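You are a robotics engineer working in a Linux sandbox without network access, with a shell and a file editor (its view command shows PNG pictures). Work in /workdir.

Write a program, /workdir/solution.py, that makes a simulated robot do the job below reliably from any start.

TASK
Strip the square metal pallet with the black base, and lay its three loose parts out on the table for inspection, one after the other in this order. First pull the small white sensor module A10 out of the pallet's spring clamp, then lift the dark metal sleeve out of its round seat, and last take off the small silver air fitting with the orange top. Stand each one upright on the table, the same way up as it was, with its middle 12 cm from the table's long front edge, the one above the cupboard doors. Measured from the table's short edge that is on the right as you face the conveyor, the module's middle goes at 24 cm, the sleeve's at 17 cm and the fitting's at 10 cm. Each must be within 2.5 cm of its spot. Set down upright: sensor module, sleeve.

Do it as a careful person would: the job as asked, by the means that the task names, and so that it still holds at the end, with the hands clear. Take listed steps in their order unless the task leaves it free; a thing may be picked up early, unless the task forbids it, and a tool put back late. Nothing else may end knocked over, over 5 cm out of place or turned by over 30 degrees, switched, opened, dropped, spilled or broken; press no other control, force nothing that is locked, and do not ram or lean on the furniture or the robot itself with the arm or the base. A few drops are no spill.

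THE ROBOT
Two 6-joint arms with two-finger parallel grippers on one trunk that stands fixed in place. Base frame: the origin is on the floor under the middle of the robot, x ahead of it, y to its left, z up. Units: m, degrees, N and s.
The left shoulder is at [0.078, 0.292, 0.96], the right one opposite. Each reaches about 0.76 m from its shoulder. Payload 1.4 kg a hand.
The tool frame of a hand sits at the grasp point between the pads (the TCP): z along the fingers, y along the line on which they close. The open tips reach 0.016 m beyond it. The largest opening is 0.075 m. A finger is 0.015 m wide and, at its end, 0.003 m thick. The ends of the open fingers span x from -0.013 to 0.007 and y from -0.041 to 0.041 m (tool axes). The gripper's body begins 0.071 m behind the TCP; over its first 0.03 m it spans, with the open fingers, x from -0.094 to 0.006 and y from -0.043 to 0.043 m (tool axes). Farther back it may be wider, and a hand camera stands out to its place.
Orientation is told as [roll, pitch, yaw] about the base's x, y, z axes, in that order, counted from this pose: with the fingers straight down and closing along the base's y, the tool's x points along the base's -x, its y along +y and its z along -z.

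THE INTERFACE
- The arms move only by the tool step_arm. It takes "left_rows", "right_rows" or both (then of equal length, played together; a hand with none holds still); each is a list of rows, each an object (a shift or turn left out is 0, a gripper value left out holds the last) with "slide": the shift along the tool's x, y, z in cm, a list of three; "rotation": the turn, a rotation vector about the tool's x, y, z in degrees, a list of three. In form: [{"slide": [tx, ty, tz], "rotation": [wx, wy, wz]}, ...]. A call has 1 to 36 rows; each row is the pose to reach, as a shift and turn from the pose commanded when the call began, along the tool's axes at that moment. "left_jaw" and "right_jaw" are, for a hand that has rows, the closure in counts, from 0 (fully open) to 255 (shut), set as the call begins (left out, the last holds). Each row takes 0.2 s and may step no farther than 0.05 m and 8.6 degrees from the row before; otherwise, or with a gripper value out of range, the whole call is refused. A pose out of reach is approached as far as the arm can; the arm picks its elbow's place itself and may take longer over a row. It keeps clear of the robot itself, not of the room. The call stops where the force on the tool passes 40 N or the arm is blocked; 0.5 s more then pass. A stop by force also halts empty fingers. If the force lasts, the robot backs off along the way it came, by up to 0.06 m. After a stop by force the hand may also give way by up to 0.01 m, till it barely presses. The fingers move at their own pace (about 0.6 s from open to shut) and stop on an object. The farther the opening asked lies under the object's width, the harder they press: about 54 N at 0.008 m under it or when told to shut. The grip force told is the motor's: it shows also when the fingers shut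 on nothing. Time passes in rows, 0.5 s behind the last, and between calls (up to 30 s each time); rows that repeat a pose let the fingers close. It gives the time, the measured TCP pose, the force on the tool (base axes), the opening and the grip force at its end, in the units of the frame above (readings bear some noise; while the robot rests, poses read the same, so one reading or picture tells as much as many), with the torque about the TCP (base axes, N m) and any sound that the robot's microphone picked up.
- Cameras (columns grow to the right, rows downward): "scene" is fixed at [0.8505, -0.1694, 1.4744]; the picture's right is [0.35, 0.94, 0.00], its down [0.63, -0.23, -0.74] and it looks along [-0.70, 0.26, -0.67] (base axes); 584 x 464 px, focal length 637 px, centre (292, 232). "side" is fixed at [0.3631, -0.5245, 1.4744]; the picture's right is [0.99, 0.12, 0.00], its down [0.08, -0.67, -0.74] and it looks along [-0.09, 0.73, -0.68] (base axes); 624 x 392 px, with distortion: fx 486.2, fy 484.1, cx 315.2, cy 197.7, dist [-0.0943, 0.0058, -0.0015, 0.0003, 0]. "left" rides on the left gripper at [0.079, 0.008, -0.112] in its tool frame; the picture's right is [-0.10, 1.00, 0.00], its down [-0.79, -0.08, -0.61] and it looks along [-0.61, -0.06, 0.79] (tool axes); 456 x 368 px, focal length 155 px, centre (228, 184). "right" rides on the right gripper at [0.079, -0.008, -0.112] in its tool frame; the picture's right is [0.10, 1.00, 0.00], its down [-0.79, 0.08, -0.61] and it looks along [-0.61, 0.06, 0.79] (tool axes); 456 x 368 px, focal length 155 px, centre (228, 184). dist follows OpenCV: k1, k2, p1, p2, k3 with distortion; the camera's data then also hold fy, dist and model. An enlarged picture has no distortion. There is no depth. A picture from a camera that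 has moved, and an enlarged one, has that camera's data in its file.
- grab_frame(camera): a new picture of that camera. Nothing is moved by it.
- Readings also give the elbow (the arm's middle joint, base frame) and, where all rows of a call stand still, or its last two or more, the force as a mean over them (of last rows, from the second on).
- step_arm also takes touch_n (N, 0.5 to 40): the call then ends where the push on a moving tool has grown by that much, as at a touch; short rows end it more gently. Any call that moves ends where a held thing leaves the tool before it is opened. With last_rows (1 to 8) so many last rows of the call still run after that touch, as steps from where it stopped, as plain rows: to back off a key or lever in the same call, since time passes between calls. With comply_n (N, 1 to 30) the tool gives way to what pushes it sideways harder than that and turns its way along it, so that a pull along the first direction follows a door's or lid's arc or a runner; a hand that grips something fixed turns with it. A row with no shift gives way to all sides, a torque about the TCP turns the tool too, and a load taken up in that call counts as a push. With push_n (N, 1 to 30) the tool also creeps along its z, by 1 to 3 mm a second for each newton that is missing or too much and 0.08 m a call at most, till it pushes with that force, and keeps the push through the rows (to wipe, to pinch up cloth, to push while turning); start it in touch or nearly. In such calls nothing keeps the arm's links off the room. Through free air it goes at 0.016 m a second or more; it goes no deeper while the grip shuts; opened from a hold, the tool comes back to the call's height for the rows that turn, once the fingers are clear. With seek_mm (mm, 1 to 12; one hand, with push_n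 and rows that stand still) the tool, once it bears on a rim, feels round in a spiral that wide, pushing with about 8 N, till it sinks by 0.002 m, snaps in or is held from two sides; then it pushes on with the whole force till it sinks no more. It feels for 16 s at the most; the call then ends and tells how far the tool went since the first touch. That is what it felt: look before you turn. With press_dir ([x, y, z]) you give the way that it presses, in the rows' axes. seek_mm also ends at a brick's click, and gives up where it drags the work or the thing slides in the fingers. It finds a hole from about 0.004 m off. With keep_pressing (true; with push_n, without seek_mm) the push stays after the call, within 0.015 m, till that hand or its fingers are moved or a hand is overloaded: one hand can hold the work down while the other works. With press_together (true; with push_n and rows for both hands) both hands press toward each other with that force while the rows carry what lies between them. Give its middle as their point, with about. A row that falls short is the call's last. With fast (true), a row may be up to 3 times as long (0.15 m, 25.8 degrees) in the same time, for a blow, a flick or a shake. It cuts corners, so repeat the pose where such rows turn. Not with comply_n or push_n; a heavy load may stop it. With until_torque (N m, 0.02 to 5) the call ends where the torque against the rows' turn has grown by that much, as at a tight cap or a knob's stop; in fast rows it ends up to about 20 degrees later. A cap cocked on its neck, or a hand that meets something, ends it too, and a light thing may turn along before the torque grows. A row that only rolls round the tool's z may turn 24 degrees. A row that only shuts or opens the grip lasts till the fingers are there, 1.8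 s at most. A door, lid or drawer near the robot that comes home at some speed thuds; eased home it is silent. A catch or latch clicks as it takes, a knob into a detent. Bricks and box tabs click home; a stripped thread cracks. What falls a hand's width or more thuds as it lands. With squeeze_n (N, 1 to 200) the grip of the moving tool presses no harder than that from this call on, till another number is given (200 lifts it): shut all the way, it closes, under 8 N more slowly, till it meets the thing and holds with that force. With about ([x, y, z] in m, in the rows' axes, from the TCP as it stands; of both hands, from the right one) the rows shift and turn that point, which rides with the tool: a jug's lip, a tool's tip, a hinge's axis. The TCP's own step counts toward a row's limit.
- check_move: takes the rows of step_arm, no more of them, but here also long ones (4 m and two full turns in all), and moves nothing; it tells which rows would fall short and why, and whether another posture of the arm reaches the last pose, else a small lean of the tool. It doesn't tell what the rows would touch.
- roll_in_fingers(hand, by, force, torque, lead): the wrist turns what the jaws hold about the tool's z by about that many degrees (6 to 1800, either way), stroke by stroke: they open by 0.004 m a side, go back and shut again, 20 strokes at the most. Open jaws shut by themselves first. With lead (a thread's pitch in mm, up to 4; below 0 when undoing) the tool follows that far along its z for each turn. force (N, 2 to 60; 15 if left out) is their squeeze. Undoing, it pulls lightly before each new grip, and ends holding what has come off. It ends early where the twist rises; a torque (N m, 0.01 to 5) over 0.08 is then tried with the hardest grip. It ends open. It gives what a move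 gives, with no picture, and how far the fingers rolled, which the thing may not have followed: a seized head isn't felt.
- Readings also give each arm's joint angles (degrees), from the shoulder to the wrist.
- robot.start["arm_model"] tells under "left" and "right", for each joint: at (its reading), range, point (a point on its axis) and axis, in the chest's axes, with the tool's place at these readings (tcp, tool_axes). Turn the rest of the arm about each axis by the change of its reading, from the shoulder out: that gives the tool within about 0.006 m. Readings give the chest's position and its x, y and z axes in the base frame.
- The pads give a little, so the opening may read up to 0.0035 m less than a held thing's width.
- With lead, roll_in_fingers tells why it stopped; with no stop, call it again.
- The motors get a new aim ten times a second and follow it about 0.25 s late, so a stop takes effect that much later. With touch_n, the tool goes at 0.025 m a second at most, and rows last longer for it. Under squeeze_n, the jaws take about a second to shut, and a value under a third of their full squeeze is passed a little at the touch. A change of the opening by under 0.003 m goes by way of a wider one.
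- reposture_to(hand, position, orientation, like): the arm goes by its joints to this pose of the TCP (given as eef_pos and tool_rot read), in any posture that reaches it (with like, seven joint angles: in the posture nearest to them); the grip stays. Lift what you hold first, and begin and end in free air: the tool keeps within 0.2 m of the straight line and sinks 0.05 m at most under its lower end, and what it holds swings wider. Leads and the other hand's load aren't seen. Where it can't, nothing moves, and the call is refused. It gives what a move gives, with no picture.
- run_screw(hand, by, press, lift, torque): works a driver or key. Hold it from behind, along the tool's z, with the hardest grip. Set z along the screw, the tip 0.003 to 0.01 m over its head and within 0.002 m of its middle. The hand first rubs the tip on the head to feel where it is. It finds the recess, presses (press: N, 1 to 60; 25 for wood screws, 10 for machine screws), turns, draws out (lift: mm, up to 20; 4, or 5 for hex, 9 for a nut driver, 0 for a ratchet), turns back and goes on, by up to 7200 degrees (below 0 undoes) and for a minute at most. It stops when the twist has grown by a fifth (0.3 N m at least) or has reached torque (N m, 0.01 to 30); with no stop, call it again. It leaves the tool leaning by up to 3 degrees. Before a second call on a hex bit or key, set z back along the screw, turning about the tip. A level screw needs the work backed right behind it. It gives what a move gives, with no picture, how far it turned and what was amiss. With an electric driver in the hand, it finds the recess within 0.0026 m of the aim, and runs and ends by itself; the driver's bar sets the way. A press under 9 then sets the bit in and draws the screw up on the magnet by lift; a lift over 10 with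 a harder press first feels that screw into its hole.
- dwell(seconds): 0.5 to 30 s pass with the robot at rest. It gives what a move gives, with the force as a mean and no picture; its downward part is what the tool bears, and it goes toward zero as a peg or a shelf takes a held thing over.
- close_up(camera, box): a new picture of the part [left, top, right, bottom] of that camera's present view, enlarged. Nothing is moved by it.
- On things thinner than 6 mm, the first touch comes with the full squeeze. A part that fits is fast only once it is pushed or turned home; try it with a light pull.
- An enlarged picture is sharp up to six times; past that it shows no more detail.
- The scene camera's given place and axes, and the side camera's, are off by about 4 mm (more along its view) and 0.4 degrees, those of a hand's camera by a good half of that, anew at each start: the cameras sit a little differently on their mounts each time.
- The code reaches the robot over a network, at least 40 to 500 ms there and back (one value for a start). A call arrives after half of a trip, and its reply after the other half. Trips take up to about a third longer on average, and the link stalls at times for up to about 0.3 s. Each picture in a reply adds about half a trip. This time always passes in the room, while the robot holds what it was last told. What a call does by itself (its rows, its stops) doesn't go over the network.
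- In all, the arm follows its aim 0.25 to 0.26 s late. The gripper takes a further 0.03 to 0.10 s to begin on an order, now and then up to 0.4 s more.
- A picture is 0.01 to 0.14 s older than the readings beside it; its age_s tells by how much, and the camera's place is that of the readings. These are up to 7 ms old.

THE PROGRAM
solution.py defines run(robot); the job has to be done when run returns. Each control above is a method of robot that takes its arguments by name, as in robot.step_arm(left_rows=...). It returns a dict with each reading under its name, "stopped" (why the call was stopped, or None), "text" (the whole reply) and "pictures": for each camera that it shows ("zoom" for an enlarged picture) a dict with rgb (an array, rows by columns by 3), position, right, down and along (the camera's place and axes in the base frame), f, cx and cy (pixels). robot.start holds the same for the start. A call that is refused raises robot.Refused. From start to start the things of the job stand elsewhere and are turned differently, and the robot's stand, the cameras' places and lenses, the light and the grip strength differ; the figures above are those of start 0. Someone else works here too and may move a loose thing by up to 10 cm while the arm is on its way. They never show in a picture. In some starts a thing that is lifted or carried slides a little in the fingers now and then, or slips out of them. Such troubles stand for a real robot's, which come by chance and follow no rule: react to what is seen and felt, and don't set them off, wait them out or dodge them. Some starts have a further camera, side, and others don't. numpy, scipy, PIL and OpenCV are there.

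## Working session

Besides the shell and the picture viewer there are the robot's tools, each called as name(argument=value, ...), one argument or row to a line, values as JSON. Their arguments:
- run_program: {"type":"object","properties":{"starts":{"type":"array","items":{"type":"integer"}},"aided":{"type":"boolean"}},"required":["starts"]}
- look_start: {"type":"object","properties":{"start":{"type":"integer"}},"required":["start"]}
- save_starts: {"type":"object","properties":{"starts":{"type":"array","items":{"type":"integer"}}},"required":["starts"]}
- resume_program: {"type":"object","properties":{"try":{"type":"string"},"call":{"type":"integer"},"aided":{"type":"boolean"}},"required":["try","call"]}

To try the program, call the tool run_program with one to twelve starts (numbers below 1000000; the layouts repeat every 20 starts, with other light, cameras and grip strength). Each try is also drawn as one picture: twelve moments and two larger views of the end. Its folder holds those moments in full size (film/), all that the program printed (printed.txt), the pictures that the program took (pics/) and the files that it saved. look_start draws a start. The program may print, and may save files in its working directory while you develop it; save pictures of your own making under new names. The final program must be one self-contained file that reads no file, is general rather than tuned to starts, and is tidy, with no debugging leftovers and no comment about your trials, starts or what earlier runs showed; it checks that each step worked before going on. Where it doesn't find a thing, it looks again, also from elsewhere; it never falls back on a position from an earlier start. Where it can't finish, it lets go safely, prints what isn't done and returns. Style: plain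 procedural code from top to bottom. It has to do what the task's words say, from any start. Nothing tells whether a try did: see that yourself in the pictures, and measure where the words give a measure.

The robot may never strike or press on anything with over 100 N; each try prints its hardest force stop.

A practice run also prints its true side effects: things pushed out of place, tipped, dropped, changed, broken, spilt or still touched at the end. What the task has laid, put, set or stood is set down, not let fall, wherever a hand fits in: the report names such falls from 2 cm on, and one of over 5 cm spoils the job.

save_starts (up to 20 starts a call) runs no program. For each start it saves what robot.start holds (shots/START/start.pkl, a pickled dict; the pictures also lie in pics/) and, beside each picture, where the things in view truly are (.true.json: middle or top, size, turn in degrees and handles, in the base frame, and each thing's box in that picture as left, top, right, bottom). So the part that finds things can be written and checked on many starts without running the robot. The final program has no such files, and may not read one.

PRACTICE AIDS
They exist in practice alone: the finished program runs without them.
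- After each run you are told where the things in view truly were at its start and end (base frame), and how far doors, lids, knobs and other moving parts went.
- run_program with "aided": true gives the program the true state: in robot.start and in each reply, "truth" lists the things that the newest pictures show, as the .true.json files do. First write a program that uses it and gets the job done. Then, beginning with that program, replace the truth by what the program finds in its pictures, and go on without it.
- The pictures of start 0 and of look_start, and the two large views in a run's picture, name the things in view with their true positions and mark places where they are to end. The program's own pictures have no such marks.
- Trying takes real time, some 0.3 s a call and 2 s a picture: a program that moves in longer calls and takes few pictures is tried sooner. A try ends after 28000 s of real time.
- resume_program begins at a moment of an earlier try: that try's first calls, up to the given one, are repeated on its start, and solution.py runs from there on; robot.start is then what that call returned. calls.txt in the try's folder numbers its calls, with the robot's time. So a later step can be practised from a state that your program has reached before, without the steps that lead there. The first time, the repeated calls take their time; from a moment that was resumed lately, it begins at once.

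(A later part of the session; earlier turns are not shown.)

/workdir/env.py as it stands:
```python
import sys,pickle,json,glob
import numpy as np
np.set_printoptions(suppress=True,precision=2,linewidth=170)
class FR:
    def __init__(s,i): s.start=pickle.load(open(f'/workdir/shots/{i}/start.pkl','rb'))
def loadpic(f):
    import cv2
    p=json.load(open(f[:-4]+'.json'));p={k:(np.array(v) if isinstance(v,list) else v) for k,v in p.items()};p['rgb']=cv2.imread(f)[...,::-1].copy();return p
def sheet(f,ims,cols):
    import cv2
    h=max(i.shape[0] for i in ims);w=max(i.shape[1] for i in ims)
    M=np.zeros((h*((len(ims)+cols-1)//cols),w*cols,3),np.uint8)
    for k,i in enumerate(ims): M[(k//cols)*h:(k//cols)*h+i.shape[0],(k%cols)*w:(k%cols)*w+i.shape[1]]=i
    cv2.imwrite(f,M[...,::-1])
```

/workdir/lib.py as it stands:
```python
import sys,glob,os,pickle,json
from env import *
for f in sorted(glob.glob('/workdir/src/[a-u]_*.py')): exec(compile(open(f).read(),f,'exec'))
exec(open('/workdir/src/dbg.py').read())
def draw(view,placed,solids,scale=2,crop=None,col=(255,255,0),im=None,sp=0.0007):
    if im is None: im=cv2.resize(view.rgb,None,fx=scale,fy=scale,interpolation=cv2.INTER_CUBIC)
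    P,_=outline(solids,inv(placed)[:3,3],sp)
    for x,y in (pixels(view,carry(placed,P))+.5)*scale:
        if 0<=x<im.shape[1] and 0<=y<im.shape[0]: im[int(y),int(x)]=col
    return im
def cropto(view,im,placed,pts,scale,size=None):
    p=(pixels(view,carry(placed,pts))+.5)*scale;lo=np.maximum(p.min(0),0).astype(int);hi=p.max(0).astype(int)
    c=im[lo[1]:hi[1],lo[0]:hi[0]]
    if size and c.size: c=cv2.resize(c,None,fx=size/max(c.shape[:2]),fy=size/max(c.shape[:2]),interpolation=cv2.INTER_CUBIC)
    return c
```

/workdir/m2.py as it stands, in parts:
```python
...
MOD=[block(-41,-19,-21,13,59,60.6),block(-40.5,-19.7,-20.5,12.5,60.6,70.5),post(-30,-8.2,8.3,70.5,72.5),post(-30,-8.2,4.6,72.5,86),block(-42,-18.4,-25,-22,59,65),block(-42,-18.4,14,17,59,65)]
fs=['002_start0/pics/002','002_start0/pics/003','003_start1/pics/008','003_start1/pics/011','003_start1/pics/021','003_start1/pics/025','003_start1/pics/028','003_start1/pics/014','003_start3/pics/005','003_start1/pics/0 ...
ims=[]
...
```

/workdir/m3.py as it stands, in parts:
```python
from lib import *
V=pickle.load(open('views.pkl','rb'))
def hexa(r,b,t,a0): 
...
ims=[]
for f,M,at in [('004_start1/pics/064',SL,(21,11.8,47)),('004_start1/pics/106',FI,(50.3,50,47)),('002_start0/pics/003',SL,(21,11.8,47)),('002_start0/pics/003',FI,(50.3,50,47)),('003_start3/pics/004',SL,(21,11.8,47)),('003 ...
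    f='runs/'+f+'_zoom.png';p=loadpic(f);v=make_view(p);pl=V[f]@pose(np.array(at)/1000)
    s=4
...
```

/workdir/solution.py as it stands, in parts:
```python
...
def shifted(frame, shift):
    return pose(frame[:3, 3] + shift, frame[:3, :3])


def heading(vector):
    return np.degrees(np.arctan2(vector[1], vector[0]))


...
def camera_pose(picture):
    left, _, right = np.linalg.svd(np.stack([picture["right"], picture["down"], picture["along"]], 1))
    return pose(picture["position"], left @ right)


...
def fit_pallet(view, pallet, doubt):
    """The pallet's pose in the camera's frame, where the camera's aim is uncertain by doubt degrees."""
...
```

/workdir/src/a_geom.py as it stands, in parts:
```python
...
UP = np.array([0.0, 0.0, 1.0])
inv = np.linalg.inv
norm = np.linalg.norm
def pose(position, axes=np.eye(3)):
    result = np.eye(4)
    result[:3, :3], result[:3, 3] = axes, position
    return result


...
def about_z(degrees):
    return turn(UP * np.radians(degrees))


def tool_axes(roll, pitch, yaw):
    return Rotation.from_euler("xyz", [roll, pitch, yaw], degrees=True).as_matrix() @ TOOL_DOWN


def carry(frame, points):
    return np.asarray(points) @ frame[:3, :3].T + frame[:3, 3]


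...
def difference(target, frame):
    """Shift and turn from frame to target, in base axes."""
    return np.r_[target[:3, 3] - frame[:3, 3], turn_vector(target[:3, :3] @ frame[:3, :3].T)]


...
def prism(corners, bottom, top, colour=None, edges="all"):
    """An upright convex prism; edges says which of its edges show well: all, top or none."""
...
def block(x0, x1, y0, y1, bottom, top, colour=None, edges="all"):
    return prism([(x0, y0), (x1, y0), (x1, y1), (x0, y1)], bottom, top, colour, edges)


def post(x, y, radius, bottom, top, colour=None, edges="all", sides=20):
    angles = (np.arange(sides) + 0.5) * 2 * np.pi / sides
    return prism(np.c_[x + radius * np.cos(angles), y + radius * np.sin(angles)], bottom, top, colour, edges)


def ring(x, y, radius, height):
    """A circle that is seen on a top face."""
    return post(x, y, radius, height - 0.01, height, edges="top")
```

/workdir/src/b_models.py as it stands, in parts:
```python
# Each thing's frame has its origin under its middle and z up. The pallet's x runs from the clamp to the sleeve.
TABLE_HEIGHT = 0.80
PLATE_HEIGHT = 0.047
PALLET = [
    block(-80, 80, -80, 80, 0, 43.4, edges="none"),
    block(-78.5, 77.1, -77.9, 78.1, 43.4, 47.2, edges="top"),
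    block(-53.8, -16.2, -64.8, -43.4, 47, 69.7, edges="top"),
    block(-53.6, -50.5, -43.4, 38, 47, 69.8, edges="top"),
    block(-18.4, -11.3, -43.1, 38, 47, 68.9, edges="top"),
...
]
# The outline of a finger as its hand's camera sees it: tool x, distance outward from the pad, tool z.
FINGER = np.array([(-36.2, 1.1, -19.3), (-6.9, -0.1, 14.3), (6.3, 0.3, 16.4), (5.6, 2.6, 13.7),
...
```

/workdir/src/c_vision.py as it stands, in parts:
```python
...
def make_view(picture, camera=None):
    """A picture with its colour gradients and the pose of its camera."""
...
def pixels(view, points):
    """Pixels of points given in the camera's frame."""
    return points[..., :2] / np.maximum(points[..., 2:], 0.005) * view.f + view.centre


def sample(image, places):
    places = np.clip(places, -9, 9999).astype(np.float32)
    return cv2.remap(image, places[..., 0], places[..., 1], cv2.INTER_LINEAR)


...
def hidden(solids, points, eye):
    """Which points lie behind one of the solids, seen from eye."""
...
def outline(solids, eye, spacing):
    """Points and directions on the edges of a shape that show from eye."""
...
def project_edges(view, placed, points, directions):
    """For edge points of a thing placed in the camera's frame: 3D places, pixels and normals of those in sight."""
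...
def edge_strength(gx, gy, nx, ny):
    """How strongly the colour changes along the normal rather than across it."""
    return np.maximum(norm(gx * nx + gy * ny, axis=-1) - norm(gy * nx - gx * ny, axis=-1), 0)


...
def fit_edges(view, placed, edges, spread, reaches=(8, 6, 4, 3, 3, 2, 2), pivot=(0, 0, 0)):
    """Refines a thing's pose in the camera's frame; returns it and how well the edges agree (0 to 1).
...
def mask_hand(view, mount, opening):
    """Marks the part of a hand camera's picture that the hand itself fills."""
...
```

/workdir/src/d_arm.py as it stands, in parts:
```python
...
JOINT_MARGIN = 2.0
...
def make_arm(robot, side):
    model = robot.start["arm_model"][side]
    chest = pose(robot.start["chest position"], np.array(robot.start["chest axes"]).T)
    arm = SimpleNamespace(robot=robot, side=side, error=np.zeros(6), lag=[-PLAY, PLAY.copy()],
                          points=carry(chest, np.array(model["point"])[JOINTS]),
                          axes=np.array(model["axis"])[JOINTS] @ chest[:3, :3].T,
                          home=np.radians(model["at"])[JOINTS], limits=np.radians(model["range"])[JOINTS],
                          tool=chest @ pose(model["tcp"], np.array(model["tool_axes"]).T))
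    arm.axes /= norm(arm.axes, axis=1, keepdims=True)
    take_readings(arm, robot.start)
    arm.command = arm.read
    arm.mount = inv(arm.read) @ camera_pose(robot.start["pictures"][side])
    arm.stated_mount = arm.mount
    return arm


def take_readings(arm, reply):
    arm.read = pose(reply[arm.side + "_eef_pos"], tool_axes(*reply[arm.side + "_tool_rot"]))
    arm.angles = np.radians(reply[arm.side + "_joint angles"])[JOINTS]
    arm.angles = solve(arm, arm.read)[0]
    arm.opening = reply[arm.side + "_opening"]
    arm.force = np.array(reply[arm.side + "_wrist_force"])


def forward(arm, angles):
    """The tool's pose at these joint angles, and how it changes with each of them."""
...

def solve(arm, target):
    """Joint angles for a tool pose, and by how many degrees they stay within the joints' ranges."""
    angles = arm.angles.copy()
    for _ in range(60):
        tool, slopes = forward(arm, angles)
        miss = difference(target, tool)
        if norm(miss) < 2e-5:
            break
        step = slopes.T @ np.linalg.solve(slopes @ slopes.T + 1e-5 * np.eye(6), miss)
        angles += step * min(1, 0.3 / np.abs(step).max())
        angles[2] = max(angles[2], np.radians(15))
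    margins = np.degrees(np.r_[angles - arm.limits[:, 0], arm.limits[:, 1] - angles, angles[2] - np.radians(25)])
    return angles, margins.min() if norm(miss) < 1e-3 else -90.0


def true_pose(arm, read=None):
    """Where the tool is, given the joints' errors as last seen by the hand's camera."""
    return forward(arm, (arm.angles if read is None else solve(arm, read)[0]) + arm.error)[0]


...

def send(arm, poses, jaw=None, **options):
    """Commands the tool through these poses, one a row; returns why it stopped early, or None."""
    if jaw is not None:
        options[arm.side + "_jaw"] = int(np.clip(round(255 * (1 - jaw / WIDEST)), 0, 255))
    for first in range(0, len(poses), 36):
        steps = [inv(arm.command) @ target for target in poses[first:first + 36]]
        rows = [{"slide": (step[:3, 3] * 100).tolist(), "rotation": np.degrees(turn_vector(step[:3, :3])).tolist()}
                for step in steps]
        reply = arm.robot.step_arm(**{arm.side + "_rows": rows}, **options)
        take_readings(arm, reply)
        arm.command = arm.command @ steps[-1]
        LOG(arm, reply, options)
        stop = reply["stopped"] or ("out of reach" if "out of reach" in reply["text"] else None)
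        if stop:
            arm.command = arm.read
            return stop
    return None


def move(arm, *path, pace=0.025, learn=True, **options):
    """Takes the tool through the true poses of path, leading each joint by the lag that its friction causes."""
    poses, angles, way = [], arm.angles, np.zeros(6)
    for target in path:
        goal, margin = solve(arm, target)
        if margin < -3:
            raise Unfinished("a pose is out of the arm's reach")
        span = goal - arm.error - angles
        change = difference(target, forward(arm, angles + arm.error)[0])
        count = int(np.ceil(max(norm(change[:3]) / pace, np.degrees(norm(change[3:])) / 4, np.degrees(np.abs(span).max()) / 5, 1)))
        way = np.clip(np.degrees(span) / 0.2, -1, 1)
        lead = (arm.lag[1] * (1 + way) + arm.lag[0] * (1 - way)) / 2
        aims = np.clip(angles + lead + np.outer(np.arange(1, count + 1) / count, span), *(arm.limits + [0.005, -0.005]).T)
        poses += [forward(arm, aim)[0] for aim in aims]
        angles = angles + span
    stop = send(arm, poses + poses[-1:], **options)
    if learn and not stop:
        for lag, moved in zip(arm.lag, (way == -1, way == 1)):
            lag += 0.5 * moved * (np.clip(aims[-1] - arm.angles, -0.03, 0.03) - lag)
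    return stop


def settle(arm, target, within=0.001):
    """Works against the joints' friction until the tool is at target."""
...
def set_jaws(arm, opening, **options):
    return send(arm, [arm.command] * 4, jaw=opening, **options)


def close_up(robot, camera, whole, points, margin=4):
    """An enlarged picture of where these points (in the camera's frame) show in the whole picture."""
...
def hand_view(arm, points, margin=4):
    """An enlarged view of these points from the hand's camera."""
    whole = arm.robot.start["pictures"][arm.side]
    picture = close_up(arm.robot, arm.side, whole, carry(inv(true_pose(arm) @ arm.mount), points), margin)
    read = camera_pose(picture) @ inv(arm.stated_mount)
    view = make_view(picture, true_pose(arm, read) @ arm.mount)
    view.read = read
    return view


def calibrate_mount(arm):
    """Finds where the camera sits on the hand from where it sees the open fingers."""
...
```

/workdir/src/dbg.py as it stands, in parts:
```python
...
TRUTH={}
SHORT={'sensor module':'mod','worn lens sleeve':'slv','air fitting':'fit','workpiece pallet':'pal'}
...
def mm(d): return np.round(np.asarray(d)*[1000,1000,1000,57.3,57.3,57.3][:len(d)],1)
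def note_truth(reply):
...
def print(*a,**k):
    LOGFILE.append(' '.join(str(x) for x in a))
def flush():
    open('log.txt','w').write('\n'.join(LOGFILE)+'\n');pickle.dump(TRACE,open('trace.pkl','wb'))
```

View /workdir/v1.png

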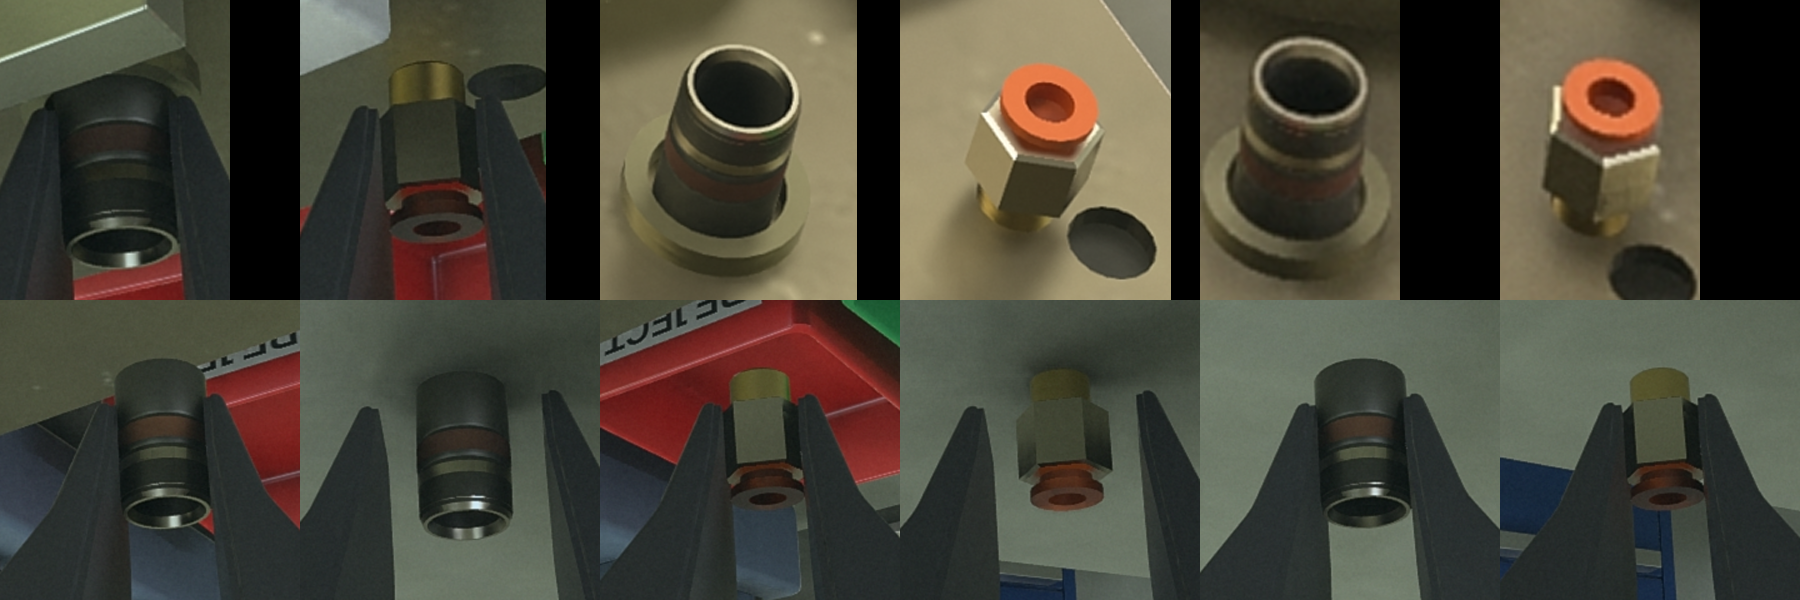

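```bash
cd /workdir; cat > m4.py <<'EOF'
from lib import *
V=pickle.load(open('views.pkl','rb'))
def hexa(r,b,t,a0): 
    a=np.radians(a0+60*np.arange(6));return prism(np.c_[r*np.cos(a),r*np.sin(a)],b,t)
def SL(p): return [post(0,0,p[0],0,p[1]),post(0,0,p[2],p[1],p[3]),post(0,0,p[4],p[3],p[5]),post(0,0,p[6],p[5],p[7]),ring(0,0,p[8],p[7]+.02)]
def FI(p): return [post(0,0,p[0],0,p[1]),hexa(p[2],p[1],p[3],0),post(0,0,4.6,p[3],p[4],edges='none'),post(0,0,p[5],p[4],p[6]),ring(0,0,p[7],p[6]+.02)]
def MO(p): return [block(-11,11,-17,17,0,1.6),block(p[0],p[1],p[2],p[3],1.6,p[4]),post(0,p[5],p[6],p[4],p[7]),post(0,p[5],p[8],p[7],p[9]),ring(0,p[5],p[10],p[9]+.02),block(p[11],p[12],p[13],p[14],p[4],p[4]+.5,edges='top')]
jobs={'SL':(SL,[7.1,8.5,6.8,13,6.6,16,6.3,23,5.2],(21,11.8,47),['004_start1/pics/064','002_start0/pics/003','003_start3/pics/004','002_start0/pics/001','003_start1/pics/003','003_start3/pics/005','004_start1/pics/006','003_start1/pics/024','003_start1/pics/020']),
'FI':(FI,[4.8,5.5,7.3,16.5,19.3,5.9,21,2.9],(50.3,50,47),['004_start1/pics/106','002_start0/pics/003','003_start3/pics/004','002_start0/pics/001','003_start1/pics/003','003_start3/pics/005','004_start1/pics/032','003_start1/pics/024','003_start1/pics/027']),
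'MO':(MO,[-10.4,10.4,-16.5,16.5,11.5,-4.2,8.3,13.5,4.6,27,3.2,-8.6,-.5,5,15],(-30,-4,59),['002_start0/pics/002','003_start1/pics/008','003_start1/pics/021','003_start1/pics/025','003_start1/pics/028','003_start1/pics/014','003_start3/pics/005','003_start1/pics/003','003_start3/pics/004'])}
ims=[]
for name,(M,p,at,fs) in jobs.items():
    p=np.array(p,float);vs=[make_view(loadpic('runs/'+f+'_zoom.png')) for f in fs];pls=[V['runs/'+f+'_zoom.png']@pose(np.array(at)/1000) for f in fs]
    occ=[s for s in PALLET if s.top-s.bottom>.001]
    def edges(sol):
        def f(eye):
            P,D=outline(sol,eye,.0008);k=~hidden(occ,P+np.array(at)/1000+[0,0,.0003],eye+np.array(at)/1000);return P[k],D[k]
        return f
    def score(p):
        t=0;e=edges(M(p))
        for v,pl in zip(vs,pls):
            sp,px,n=project_edges(v,pl,*e(inv(pl)[:3,3]))
            if len(px)<10: continue
            s=edge_strength(sample(v.gx,px[None])[0],sample(v.gy,px[None])[0],n[:,:1],n[:,1:]);t+=np.mean(s/(s+.08))
        return t/len(vs)
    for it in range(4):
        pls=[fit_edges(v,pl,edges(M(p)),[.001,.001,.001,.2,.2,1],reaches=(4,3,2,2))[0] for v,pl in zip(vs,pls)]
        for i in range(len(p)):
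            c=[]
            for d in (-.6,-.3,-.15,0,.15,.3,.6):
                q=p.copy();q[i]+=d;c.append((score(q),d))
            p[i]+=max(c)[1]
    print(name,np.round(p,1),round(score(p),3))
    print(' offsets',np.round(np.mean([(inv(V['runs/'+f+'_zoom.png'])@pl)[:3,3]*1000 for f,pl in zip(fs,pls)],0),1),[round(fit_edges(v,pl,edges(M(p)),[.001,.001,.001,.2,.2,1],reaches=(3,2))[1],2) for v,pl in zip(vs,pls)])
    r=.019 if name=='MO' else .01
    box=[(x,y,z) for x in(-r,r) for y in(-r,r) for z in(-.002,.027)]
    for v,pl in list(zip(vs,pls))[:6]:
        s=int(np.ceil(300/(v.f/norm(pl[:3,3])*(r*2+.02))))
        ims.append(cropto(v,draw(v,pl,M(p),s,sp=.0003),pl,box,s,300))
sheet('v1.png',ims,6)
EOF
time python m4.py
```

```text
real	0m32.337s
user	0m32.227s
sys	0m0.227s
```

View /workdir/v1.png

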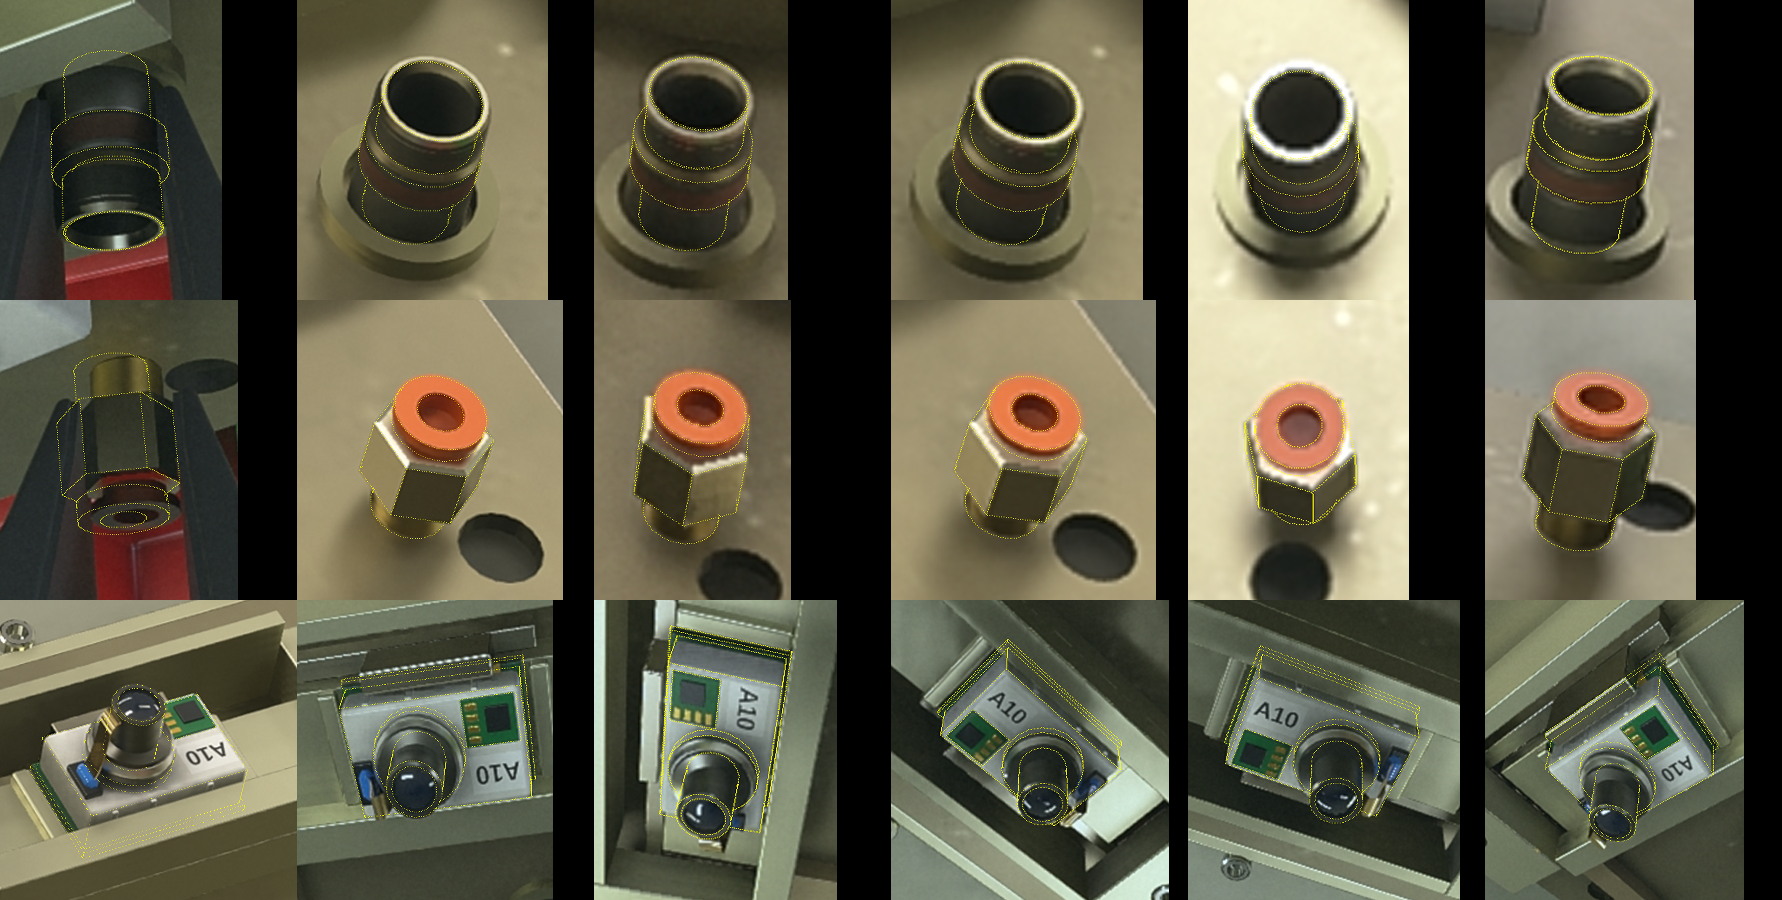

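```bash
cd /workdir; echo "print=builtins.print" >> lib.py; python m4.py; python - <<'EOF'
import json,os
for i in range(20):
    s=f'{i}:'
    for c in ('scene','side'):
        f=f'shots/{i}/pics/000_{c}.true.json'
        if not os.path.exists(f): continue
        t=[t for t in json.load(open(f))['things'] if t['name']=='workpiece pallet'];j=json.load(open(f.replace('.true','')))
        s+=f" {c} {t[0]['box'] if t else None} f{j['f']:.0f} {2*j['cx']:.0f}x{2*j['cy']:.0f}"
    print(s)
EOF
```

```text
SL [ 5.6  9.7  7.6 14.8  5.1 15.8  6.3 22.8  6.1] 0.532
 offsets [21.1 11.9 47.3] [0.38, 0.46, 0.44, 0.53, 0.51, 0.49, 0.41, 0.48, 0.47]
FI [ 4.8  6.5  7.4 16.5 18.1  5.8 20.6  2.9] 0.52
 offsets [50.3 50.  47.9] [0.22, 0.53, 0.55, 0.59, 0.59, 0.64, 0.35, 0.6, 0.47]
MO [ -9.6  10.2 -16.5  16.2  11.5  -3.6   8.5  13.5   4.9  26.7   4.   -8.8  -0.5   5.3  15.3] 0.53
 offsets [-30.1  -3.7  59.5] [0.42, 0.38, 0.57, 0.45, 0.47, 0.37, 0.52, 0.46, 0.51]
0: scene [336, 287, 513, 439] f637 584x464 side [364, 169, 456, 253] f486 630x395
1: scene [204, 299, 362, 456] f637 584x464 side [355, 199, 478, 315] f486 630x395
2: scene [270, 304, 447, 464] f637 584x464 side [348, 187, 425, 253] f486 630x395
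3: scene [291, 305, 454, 464] f637 584x464 side [373, 183, 473, 272] f486 630x395
4: scene [170, 293, 326, 433] f637 584x464 side [345, 235, 476, 345] f486 630x395
5: scene [308, 249, 484, 411] f637 584x464 side [270, 242, 374, 337] f486 630x395
6: scene [338, 213, 454, 316] f637 584x464 side [325, 252, 441, 375] f482 630x395
7: scene [310, 318, 476, 464] f637 584x464 side [367, 175, 484, 281] f486 630x395
8: scene [220, 304, 380, 461] f637 584x464 side [240, 234, 316, 303] f486 630x395
9: scene [88, 298, 260, 442] f637 584x464 side [371, 180, 491, 285] f486 630x395
10: scene [332, 300, 519, 455] f637 584x464 side [293, 241, 391, 328] f486 630x395
11: scene [104, 300, 273, 440] f637 584x464 side [328, 239, 402, 305] f486 630x395
12: scene [156, 290, 281, 416] f637 584x464 side [303, 245, 421, 357] f486 630x395
13: scene [171, 293, 329, 438] f637 584x464 side [315, 237, 390, 308] f486 630x395
14: scene [141, 291, 293, 423] f586 584x464 side [203, 156, 288, 228] f400 630x395
15: scene [302, 302, 436, 439] f637 584x464 side [208, 246, 316, 350] f486 630x395
16: scene [284, 296, 435, 444] f637 584x464 side [210, 242, 307, 334] f486 630x395
17: scene [320, 315, 479, 460] f637 584x464 side [368, 187, 485, 286] f486 630x395
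18: scene [155, 297, 300, 416] f572 584x464 side [352, 214, 478, 328] f486 630x395
19: scene [149, 179, 261, 259] f526 584x464 side [296, 247, 408, 360] f486 630x395
```

```bash
cd /workdir; cat > src/e_find.py <<'EOF'


# ---------------------------------------------------------------- finding the pallet and the table's corner

def plan_edges(view, frame, xs, ys, length):
    """On a grid in frame's xy plane: how clear an edge along y and one along x is, and where the picture shows it."""
    grid = np.stack([*np.meshgrid(xs, ys, indexing="ij"), np.zeros((len(xs), len(ys)))], -1)
    places = pixels(view, carry(inv(view.camera) @ frame, grid))
    colours = cv2.GaussianBlur(sample(view.smooth, places), (0, 0), 0.7)
    shown = cv2.erode((sample(view.free, places) > 0.99).astype(np.float32), np.ones((5, 5)))
    edges = []
    for axis, box in enumerate([(length, 1), (1, length)]):
        across, along = (norm(cv2.blur(np.gradient(colours, axis=a) * shown[..., None], box), axis=-1) for a in (axis, 1 - axis))
        strength = np.maximum(across - along, 0)
        edges.append(strength / (strength + 0.02))
    return edges[0], edges[1], shown


def square_guesses(view):
    """Poses at which the outline of the pallet's plate might lie, the likeliest first."""
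    cell, eye, found = 0.0025, view.camera[:3, 3], []
    steps = np.arange(-0.45, 0.45, cell)
    for yaw in range(0, 90, 3):
        frame = pose(WORKSPACE + UP * PLATE_HEIGHT, about_z(yaw))
        ends, sides, _ = plan_edges(view, frame, steps, steps, 3)
        for size in range(54, 72):
            runs = [np.sqrt(cv2.blur(edges, box).clip(0)) for edges, box in ((ends, (size, 1)), (sides, (1, size)))]
            a, b = size // 2, size // 2 - size
            score = runs[0][:-size, a:b] + runs[0][size:, a:b] + runs[1][a:b, :-size] + runs[1][a:b, size:]
            row, column = np.unravel_index(score.argmax(), score.shape)
            middle = carry(frame, [steps[row] + size * cell / 2, steps[column] + size * cell / 2, 0])
            found.append((score.max(), eye + (middle - eye) * PLATE_WIDTH / (size * cell) - UP * PLATE_HEIGHT, yaw))
    guesses = []
    for _, place, yaw in sorted(found, key=lambda entry: -entry[0]):
        if len(guesses) < 24 and all(norm(place - guess[:3, 3]) > 0.02 for guess in guesses):
            guesses += [pose(place, about_z(yaw + quarter)) for quarter in (0, 90, 180, 270)]
    return guesses


def search_pallet(view):
    """The pallet's pose in the camera's frame, wherever it shows in the picture, and how well it fits."""
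    fits = [fit_edges(view, inv(view.camera) @ guess, pallet_edges, [0.01, 0.01, 0.01, 1, 1, 3], reaches=(4, 3, 2, 2))
            for guess in square_guesses(view)]
    return max(fits, key=lambda fit: fit[1])
EOF
sed -i 's/^TABLE_HEIGHT = 0.80/WORKSPACE = np.array([0.45, 0.0, 0.8])\nPLATE_WIDTH = 0.156/' src/b_models.py
cat >> lib.py <<'EOF'
def undist(p):
    p=dict(p)
    if 'dist' in p:
        K=np.array([[p['f'],0,p['cx']-.5],[0,p['fy'],p['cy']-.5],[0,0,1]]);K2=K.copy();K2[1,1]=p['f']
        p['rgb']=cv2.undistort(p['rgb'],K,np.array(p['dist']),None,K2)
    return p
def truth_of(i,name='workpiece pallet'):
    for c in ('scene','side','right','left'):
        f=f'/workdir/shots/{i}/pics/000_{c}.true.json'
        if os.path.exists(f):
            for t in json.load(open(f))['things']:
                if t['name']==name and t['centre'][1]<.45: return t
EOF
cat > t1.py <<'EOF'
from lib import *
import time
for i in range(int(sys.argv[1]),int(sys.argv[2])):
    st=FR(i).start;c=truth_of(i)['centre'];s=f'{i}:'
    for cam in ('scene','side'):
        if cam not in st['pictures']: continue
        v=make_view(undist(st['pictures'][cam]));t=time.time()
        G=square_guesses(v);d=[norm(g[:3,3]-[c[0],c[1],.8]) for g in G[::4]]
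        fits=sorted([fit_edges(v, inv(v.camera) @ g, pallet_edges, [0.01, 0.01, 0.01, 1, 1, 3], reaches=(4, 3, 2, 2)) for g in G],key=lambda f:-f[1])
        P=v.camera@fits[0][0]
        s+=f" {cam} rank{np.argmin(d)} q{fits[0][1]:.2f}/{fits[1][1]:.2f} {mm(difference(P,pose([c[0],c[1],.8])))} {time.time()-t:.1f}s"
    print(s)
EOF
(python t1.py 0 10 > o1.txt &  python t1.py 10 20 > o2.txt; wait); cat o1.txt o2.txt
```

```text
0: scene rank0 q0.61/0.36 [-7.7 -2.4 -1.9  0.2 -1.3 -0.7] 1.8s side rank3 q0.32/0.31 [-237.3  162.2  -32.     0.    -0.5  -85.2] 1.9s
1: scene rank0 q0.63/0.63 [-0.8  3.7 -3.7 -0.1  0.8 -0. ] 2.0s side rank1 q0.51/0.51 [  4.1   4.8 -13.8   1.   -2.4  -0.5] 2.2s
2: scene rank2 q0.67/0.53 [-3.6  3.6 -3.4 -0.4 -0.2  0.3] 1.6s side rank0 q0.52/0.49 [-5.5  2.8 -2.9  0.3  0.6  0.5] 1.6s
3: scene rank0 q0.62/0.59 [-9.6  0.3 -4.2 -0.6  0.5 -0. ] 1.8s side rank0 q0.58/0.56 [ 1.5 -1.1  3.1  0.1  0.2  0. ] 1.5s
4: scene rank4 q0.67/0.66 [-0.1  3.6  2.6  0.2 -0.1  0.2] 1.9s side rank0 q0.61/0.61 [ 0.5 -1.2 -0.2  0.4 -1.3 -0.7] 2.1s
5: scene rank1 q0.69/0.40 [ 2.5 10.4  6.3  1.  -0.  -0.3] 2.1s side rank0 q0.57/0.43 [ 1.8  0.4 -1.3 -0.1  0.4 -0.1] 2.0s
6: scene rank4 q0.52/0.52 [-3.3  6.4 -5.6  1.4 -1.2 -0.5] 1.7s side rank0 q0.59/0.40 [ 6.5  0.5 -2.5  0.2 -2.6 -0.1] 1.6s
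7: scene rank0 q0.68/0.68 [ 4.  -7.2 -5.1  0.1 -0.1 -0.2] 2.3s side rank0 q0.53/0.46 [-0.6  5.3 -2.   0.9 -0.7 -0. ] 2.2s
8: scene rank1 q0.68/0.68 [ 8.9  2.5 -5.6 -0.1  0.2  0.4] 1.7s side rank0 q0.52/0.52 [-7.3  1.2 -0.3 -0.7  1.1 -0.5] 1.4s
9: scene rank2 q0.65/0.65 [ 0.4 -6.2 -6.1 -0.3 -0.3  0.4] 1.9s side rank0 q0.56/0.47 [ 5.1  2.3  0.1  0.9 -0.8 -0.1] 1.7s
10: scene rank0 q0.63/0.36 [ 4.8  3.9 -2.8  0.4 -1.2 -0.5] 2.1s side rank1 q0.50/0.50 [ 1.6 -4.5 -9.9 -0.7 -0.5  0.5] 1.6s
11: scene rank3 q0.60/0.60 [-2.8  2.  -6.4  0.4 -0.5  0.1] 1.7s side rank0 q0.48/0.48 [ 7.3  4.1 -2.9  0.7 -0.7 -0.5] 1.7s
12: scene rank0 q0.69/0.65 [-5.3 -2.   7.6 -0.1  0.7 -0.4] 1.7s side rank0 q0.60/0.60 [ 1.4  0.7  1.5 -0.8 -0.8  0.5] 1.6s
13: scene rank0 q0.66/0.66 [ 2.7 -3.2  5.1 -0.1  0.1 -0.4] 1.7s side rank2 q0.50/0.50 [ -8.4  -2.5 -10.8  -0.9   0.4   0.5] 2.2s
14: scene rank1 q0.60/0.57 [-6.4 -0.3 -3.9 -0.4 -0.3  0.2] 2.0s side rank0 q0.45/0.44 [-7.4 13.9 10.7  1.4  0.5  0.1] 2.1s
15: scene rank2 q0.67/0.67 [ 2.9 -1.7 -6.5  0.5 -0.1 -0.4] 2.2s side rank0 q0.59/0.59 [ 4.   7.4  5.1  0.1  0.6 -0.3] 1.7s
16: scene rank0 q0.60/0.60 [0.6 7.1 1.9 0.5 0.  0. ] 2.0s side rank0 q0.58/0.58 [-0.2 -0.6  1.9 -0.1  0.6 -0.5] 2.2s
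17: scene rank0 q0.67/0.67 [ 1.4 -1.1 -6.8 -0.1 -0.5  0.1] 1.5s side rank0 q0.58/0.53 [-1.8 -0.2  2.4  0.1  0.3  0.3] 1.7s
18: scene rank2 q0.61/0.61 [ -0.2  -2.  -18.1   0.2  -0.8   0.1] 1.9s side rank0 q0.55/0.54 [ 1.7  0.5 -9.4  1.  -2.4 -0.7] 2.2s
19: scene rank4 q0.31/0.30 [198.8 -86.  -88.3   0.3  -0.8  90.5] 1.4s side rank0 q0.64/0.64 [-2.8 -3.4 -4.8 -0.4  1.5  0. ] 1.5s
```

```bash
cd /workdir; cat > t2.py <<'EOF'
from lib import *
import itertools
arm=make_arm(FR(0),'left');whole=FR(0).start['pictures']['left']
v=make_view(whole);mask_hand(v,arm.mount,.075)
dist=cv2.distanceTransform(np.pad((v.free>0).astype(np.uint8),1),cv2.DIST_L2,3)[1:-1,1:-1]
res=[]
pts=np.array([(x,y,.047) for x in(-.08,.08) for y in(-.08,.08)]+[(-.05,y,z) for y in(-.13,-.2,-.27) for z in (0,.025)]+[(-.17,y,0) for y in(-.37,-.2,0)]+[(0,-.37,0)])
for dx,dy,z,roll,pitch,yaw in itertools.product((-.17,-.15,-.13,-.11),(-.12,-.16,-.2),(.13,.15,.17,.19),(0,-10),(0,-6,-12),(0,-15,15)):
    vis=99;mar=99
    for c in ((.46,.15),(.46,.1),(.41,.1)):
        T=pose([c[0]+dx,c[1]+dy,.8+z],tool_axes(roll,pitch,yaw))
        if c[0]==.46 and c[1]==.15:
            px=pixels(v,carry(inv(T@arm.mount),pts+[c[0],c[1],.8]));d=sample(dist,px[None])[0];vis=d.min()
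            if vis<3: break
        mar=min(mar,solve(arm,T)[1])
    if vis>=3: res.append((round(min(vis,mar*2),1),round(vis),round(mar),dx,dy,z,roll,pitch,yaw,int(d.argmin())))
for r in sorted(res)[::-1][:16]: print(r)
print(np.degrees(arm.limits).T)
EOF
python t2.py
```

```text
(np.float32(9.1), 9, 10, -0.11, -0.12, 0.17, 0, -12, 0, 3)
(np.float64(8.6), 13, 4, -0.11, -0.12, 0.19, 0, -12, 0, 3)
(np.float32(6.7), 7, 7, -0.13, -0.12, 0.19, 0, -12, 0, 3)
(np.float32(5.5), 5, 25, -0.13, -0.12, 0.17, -10, -12, 0, 2)
(np.float32(5.5), 5, 15, -0.11, -0.12, 0.15, 0, -12, 0, 3)
(np.float32(5.2), 5, 28, -0.11, -0.12, 0.15, -10, -12, 0, 2)
(np.float32(5.0), 5, 11, -0.11, -0.12, 0.19, -10, -6, 0, 2)
(np.float32(4.7), 5, 21, -0.15, -0.12, 0.19, -10, -12, 0, 3)
(np.float32(4.6), 5, 20, -0.13, -0.12, 0.19, -10, -12, 0, 2)
(np.float32(4.2), 4, 23, -0.11, -0.12, 0.17, -10, -12, 0, 2)
(np.float32(3.5), 4, 16, -0.11, -0.12, 0.17, -10, -6, 0, 3)
(np.float32(3.3), 3, 18, -0.11, -0.12, 0.19, -10, -12, 0, 2)
(np.float32(3.1), 3, 12, -0.13, -0.12, 0.17, 0, -12, 0, 3)
(np.float32(3.1), 3, 4, -0.17, -0.16, 0.19, 0, -12, 0, 9)
(np.float64(-9.4), 5, -5, -0.11, -0.12, 0.19, 0, -6, 0, 3)
[[-148.  -88.    2.  -88.    2. -118.]
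 [ 173.  118.  175.   88.  178.  118.]]
```

```bash
cd /workdir; python - <<'EOF'
s=open('src/d_arm.py').read()
s=s.replace("error=np.zeros(6), lag=","sightings=[], lag=")
a=s.index('def true_pose');b=s.index('def send')
s=s[:a]+'''def joint_errors(arm, angles):
    """How far the joints truly stand from their readings, judged by the sightings made in like postures."""
    if not arm.sightings:
        return np.zeros(6)
    postures, errors = np.array(arm.sightings).transpose(1, 0, 2)
    weights = (norm((postures - angles) * [1, 1, 1, 0.5, 0.5, 0.3], axis=1) ** 2 + 0.003) ** -2
    return weights @ errors / weights.sum()


def true_pose(arm, angles=None):
    angles = arm.angles if angles is None else angles
    return forward(arm, angles + joint_errors(arm, angles))[0]


def readings_at(arm, target):
    """The joint readings with which the tool truly is at target, and by how many degrees they stay in range."""
    angles = solve(arm, target)
    if angles is None:
        return arm.angles, -90.0
    angles = angles - joint_errors(arm, angles - joint_errors(arm, angles))
    return angles, np.degrees(min(*(angles - arm.limits[:, 0]), *(arm.limits[:, 1] - angles), angles[2] - np.radians(25)))


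def reachable(arm, *targets):
    return all(readings_at(arm, target)[1] > JOINT_MARGIN for target in targets)


'''+s[b:]
a=s.index('def solve');b=s.index('def joint_errors')
s=s[:a]+'''def solve(arm, target):
    """Joint angles for a tool pose, in the arm's present kind of posture; None where there are none."""
    angles = arm.angles.copy()
    for _ in range(40):
        tool, slopes = forward(arm, angles)
        miss = difference(target, tool)
        if norm(miss) < 2e-5:
            return angles
        step = slopes.T @ np.linalg.solve(slopes @ slopes.T + 1e-5 * np.eye(6), miss)
        angles += step * min(1, 0.3 / np.abs(step).max())
        angles[2] = max(angles[2], np.radians(5))
    return None


'''+s[b:]
s=s.replace("    arm.angles = solve(arm, arm.read)[0]\n","    finer = solve(arm, arm.read)\n    if finer is not None:\n        arm.angles = finer\n")
s=s.replace('''        goal, margin = solve(arm, target)
        if margin < -3:''','''        goal, margin = readings_at(arm, target)
        if margin < -3:''')
s=s.replace("span = goal - arm.error - angles","span = goal - angles").replace("forward(arm, angles + arm.error)[0])\n        count","true_pose(arm, angles))\n        count")
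s=s.replace('''    read = camera_pose(picture) @ inv(arm.stated_mount)
    view = make_view(picture, true_pose(arm, read) @ arm.mount)
    view.read = read
    return view
''','''    angles = solve(arm, camera_pose(picture) @ inv(arm.stated_mount))
    view = make_view(picture, true_pose(arm, angles) @ arm.mount)
    view.angles = angles
    return view
''')
open('src/d_arm.py','w').write(s)
s=open('src/b_models.py').read()
s=s.replace("# The outline of a finger",'''MODULE = [
    block(-11, 11, -17, 17, 0, 1.6),
    block(-10, 10, -16.4, 16.4, 1.6, 12),
    block(-8.8, -0.5, 5.4, 15.4, 12, 12.4, "green", "top"),
    post(0, -3.5, 8.5, 12, 14),
    post(0, -3.5, 4.9, 14, 27.2, "dark"),
    ring(0, -3.5, 4, 27.3),
]
SLEEVE = [
    post(0, 0, 7.1, 0, 9.5, "dark"),
    post(0, 0, 7.1, 9.5, 14, "dark"),
    post(0, 0, 6.5, 14, 23, "dark"),
    ring(0, 0, 5.7, 23.1),
]
FITTING = [
    post(0, 0, 4.8, 0, 7),
    prism([(7.4, 0), (3.7, 6.4), (-3.7, 6.4), (-7.4, 0), (-3.7, -6.4), (3.7, -6.4)], 7, 17.2),
    post(0, 0, 5.8, 18.9, 21.3, "orange"),
    ring(0, 0, 2.9, 21.4),
]
# The outline of a finger''')
open('src/b_models.py','w').write(s)
EOF
cat > src/v3.py <<'EOF'

DATA=[]
def keep(tag,view,**k):
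    DATA.append(dict(tag=tag,rgb=view.rgb,f=view.f,cx=view.centre[0]+.5,cy=view.centre[1]+.5,camera=view.camera,free=view.free>0,truth=dict(TRUTH),**k))
def around(frame,r,low=0,high=.03): return carry(frame,[(x,y,z) for x in(-r,r) for y in(-r,r) for z in(low,high)])
def look(arm,pts,margin=4):
    v=hand_view(arm,pts,margin);mask_hand(v,arm.mount,arm.opening);return v
def sight_pallet(arm, pallet, doubt):
    view=look(arm,around(pallet,.08,.045,.07),4+doubt)
    placed,quality=fit_pallet(view,pallet,doubt)
    tool=pallet@inv(placed)@inv(arm.mount)
    print('sight',round(quality,2),'change',mm(difference(tool,true_pose(arm,view.angles))))
    if quality>0.35:
        arm.sightings.append((view.angles,solve(arm,tool)-view.angles));view.camera=tool@arm.mount
    keep('pallet',view,pallet=pallet,q=quality)
    return quality

def tp():
    t=TRUTH['workpiece pallet'];return pose([*t['centre'][:2],.8],about_z(t['yaw']+90))

def run(robot):
    try: run2(robot)
    finally:
        flush();pickle.dump(DATA,open('data.pkl','wb'))

def run2(robot):
    np.set_printoptions(suppress=True)
    note_truth(robot.start)
    L=make_arm(robot,'left');R=make_arm(robot,'right')
    move(R,pose([.24,-.40,1.0],tool_axes(0,0,0)))
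    move(L,pose([.24,.42,1.0],tool_axes(0,0,0)))
    fits=[]
    for cam in ('scene','side'):
        if cam not in robot.start['pictures']: continue
        whole=robot.start['pictures'][cam];h,w=whole['rgb'].shape[:2]
        view=make_view(robot.close_up(camera=cam,box=[0,0,w,h])['pictures']['zoom'])
        placed,q=search_pallet(view)
        z=make_view(close_up(robot,cam,whole,around(placed,.08,0,.07),8))
        placed,q2=fit_edges(z,placed,pallet_edges,[.01,.01,.01,1,1,2])
        print(cam,q,q2,mm(difference(z.camera@placed,tp())))
        if q2>.45: fits.append((view,placed))
    Ps=[v.camera@p for v,p in fits]
    pallet=pose(np.mean([P[:3,3] for P in Ps],0),about_z(heading(sum(P[:3,0] for P in Ps))));c=pallet[:3,3]
    for v,p in fits: v.camera=pallet@inv(p);keep('fixed',v,pallet=pallet)
    mine=pallet@inv(tp())
    calibrate_mount(L)
    names=list(SHORT)[:3]
    where=lambda n: carry(mine,TRUTH[n]['centre'])
    homes=[where(n) for n in names];goals=[carry(pallet,[-.05,y,.012]) for y in(-.13,-.2,-.27)]
    def shots(tag,places):
        for p in places: keep(tag,look(L,around(pose(p),.025,-.015,.015)),pallet=pallet,mine=mine,at=p)
    over=pose(c+[0,0,.15],tool_axes(0,-12,0))
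    survey=pose(c+[-.12,-.17,.17],tool_axes(-5,-12,0))
    move(L,over);sight_pallet(L,pallet,8);shots('over',homes)
    move(L,survey);sight_pallet(L,pallet,3)
    keep('survey',look(L,around(pose(goals[1]),.6)),pallet=pallet,mine=mine)
    keep('survey2',look(L,carry(pallet,[(x,y,0) for x in(-.2,.05) for y in(-.41,0)])),pallet=pallet,mine=mine)
    jobs=[('sensor module',.010,-8,0,.046,-15,.013),('worn lens sleeve',.012,-30,-25,.035,-45,.011),('air fitting',.0115,-35,-30,.035,-50,.010)]
    for (name,up,pitch,yaw,op,gyaw,half),goal in zip(jobs,goals):
        print('==',name)
        for k in range(3):
            c0=where(name)
            grasp=pose(c0+[0,0,up]-about_z(yaw)@[.004 if name[0]=='s' else .0065,0,0],tool_axes(0,pitch,yaw))
            move(L,shifted(grasp,[0,0,.045]),jaw=op)
            sight_pallet(L,pallet,3);shots('hover',[c0])
            if norm(c0-where(name))>.002: print('MOVED',name,c0,TRUTH[name]);continue
            move(L,shifted(grasp,[0,0,.022]),pace=.008)
            settle(L,shifted(grasp,[0,0,.022]),.0015)
            if norm(c0-where(name))<.002: break
            print('MOVED late',name,c0,TRUTH[name])
        move(L,shifted(grasp,[0,0,.003]),pace=.005)
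        settle(L,grasp)
        set_jaws(L,0,squeeze_n=30)
        held=inv(true_pose(L))@pose(c0-[0,0,half])
        def inhand():
            print('inhand',mm(carry(inv(true_pose(L)),where(name))),TRUTH[name]['tilt'])
        inhand()
        move(L,shifted(true_pose(L),[0,0,.012]),pace=.004,learn=False);inhand()
        move(L,shifted(grasp,[0,0,.045]),pace=.012);inhand()
        shots('held',[where(name)])
        spot=pose(goal-[0,0,.012],about_z(gyaw-yaw))@inv(held)
        move(L,shifted(spot,[0,0,.085]),pace=.02);inhand()
        move(L,shifted(spot,[0,0,.015]),pace=.015);inhand()
        shots('held',[where(name)])
        for k in range(14):
            z=L.read[2,3]
            send(L,[shifted(L.command,[0,0,-.003])])
            if k>2 and z-L.read[2,3]<.0008: break
        inhand()
        send(L,[shifted(L.command,[0,0,.004])])
        set_jaws(L,L.opening+.012)
        move(L,shifted(true_pose(L),[0,0,.03]),pace=.008)
        move(L,shifted(spot,[0,0,.085]))
    move(L,survey,jaw=.075);sight_pallet(L,pallet,3)
    keep('survey2',look(L,carry(pallet,[(x,y,0) for x in(-.2,.05) for y in(-.41,0)])),pallet=pallet,mine=mine);shots('end',goals)
    move(L,over);sight_pallet(L,pallet,3);shots('empty',homes)
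EOF
cat src/[a-e]_*.py src/dbg.py src/v3.py > solution.py; python -c "import solution"
```

```text
(no output)
```

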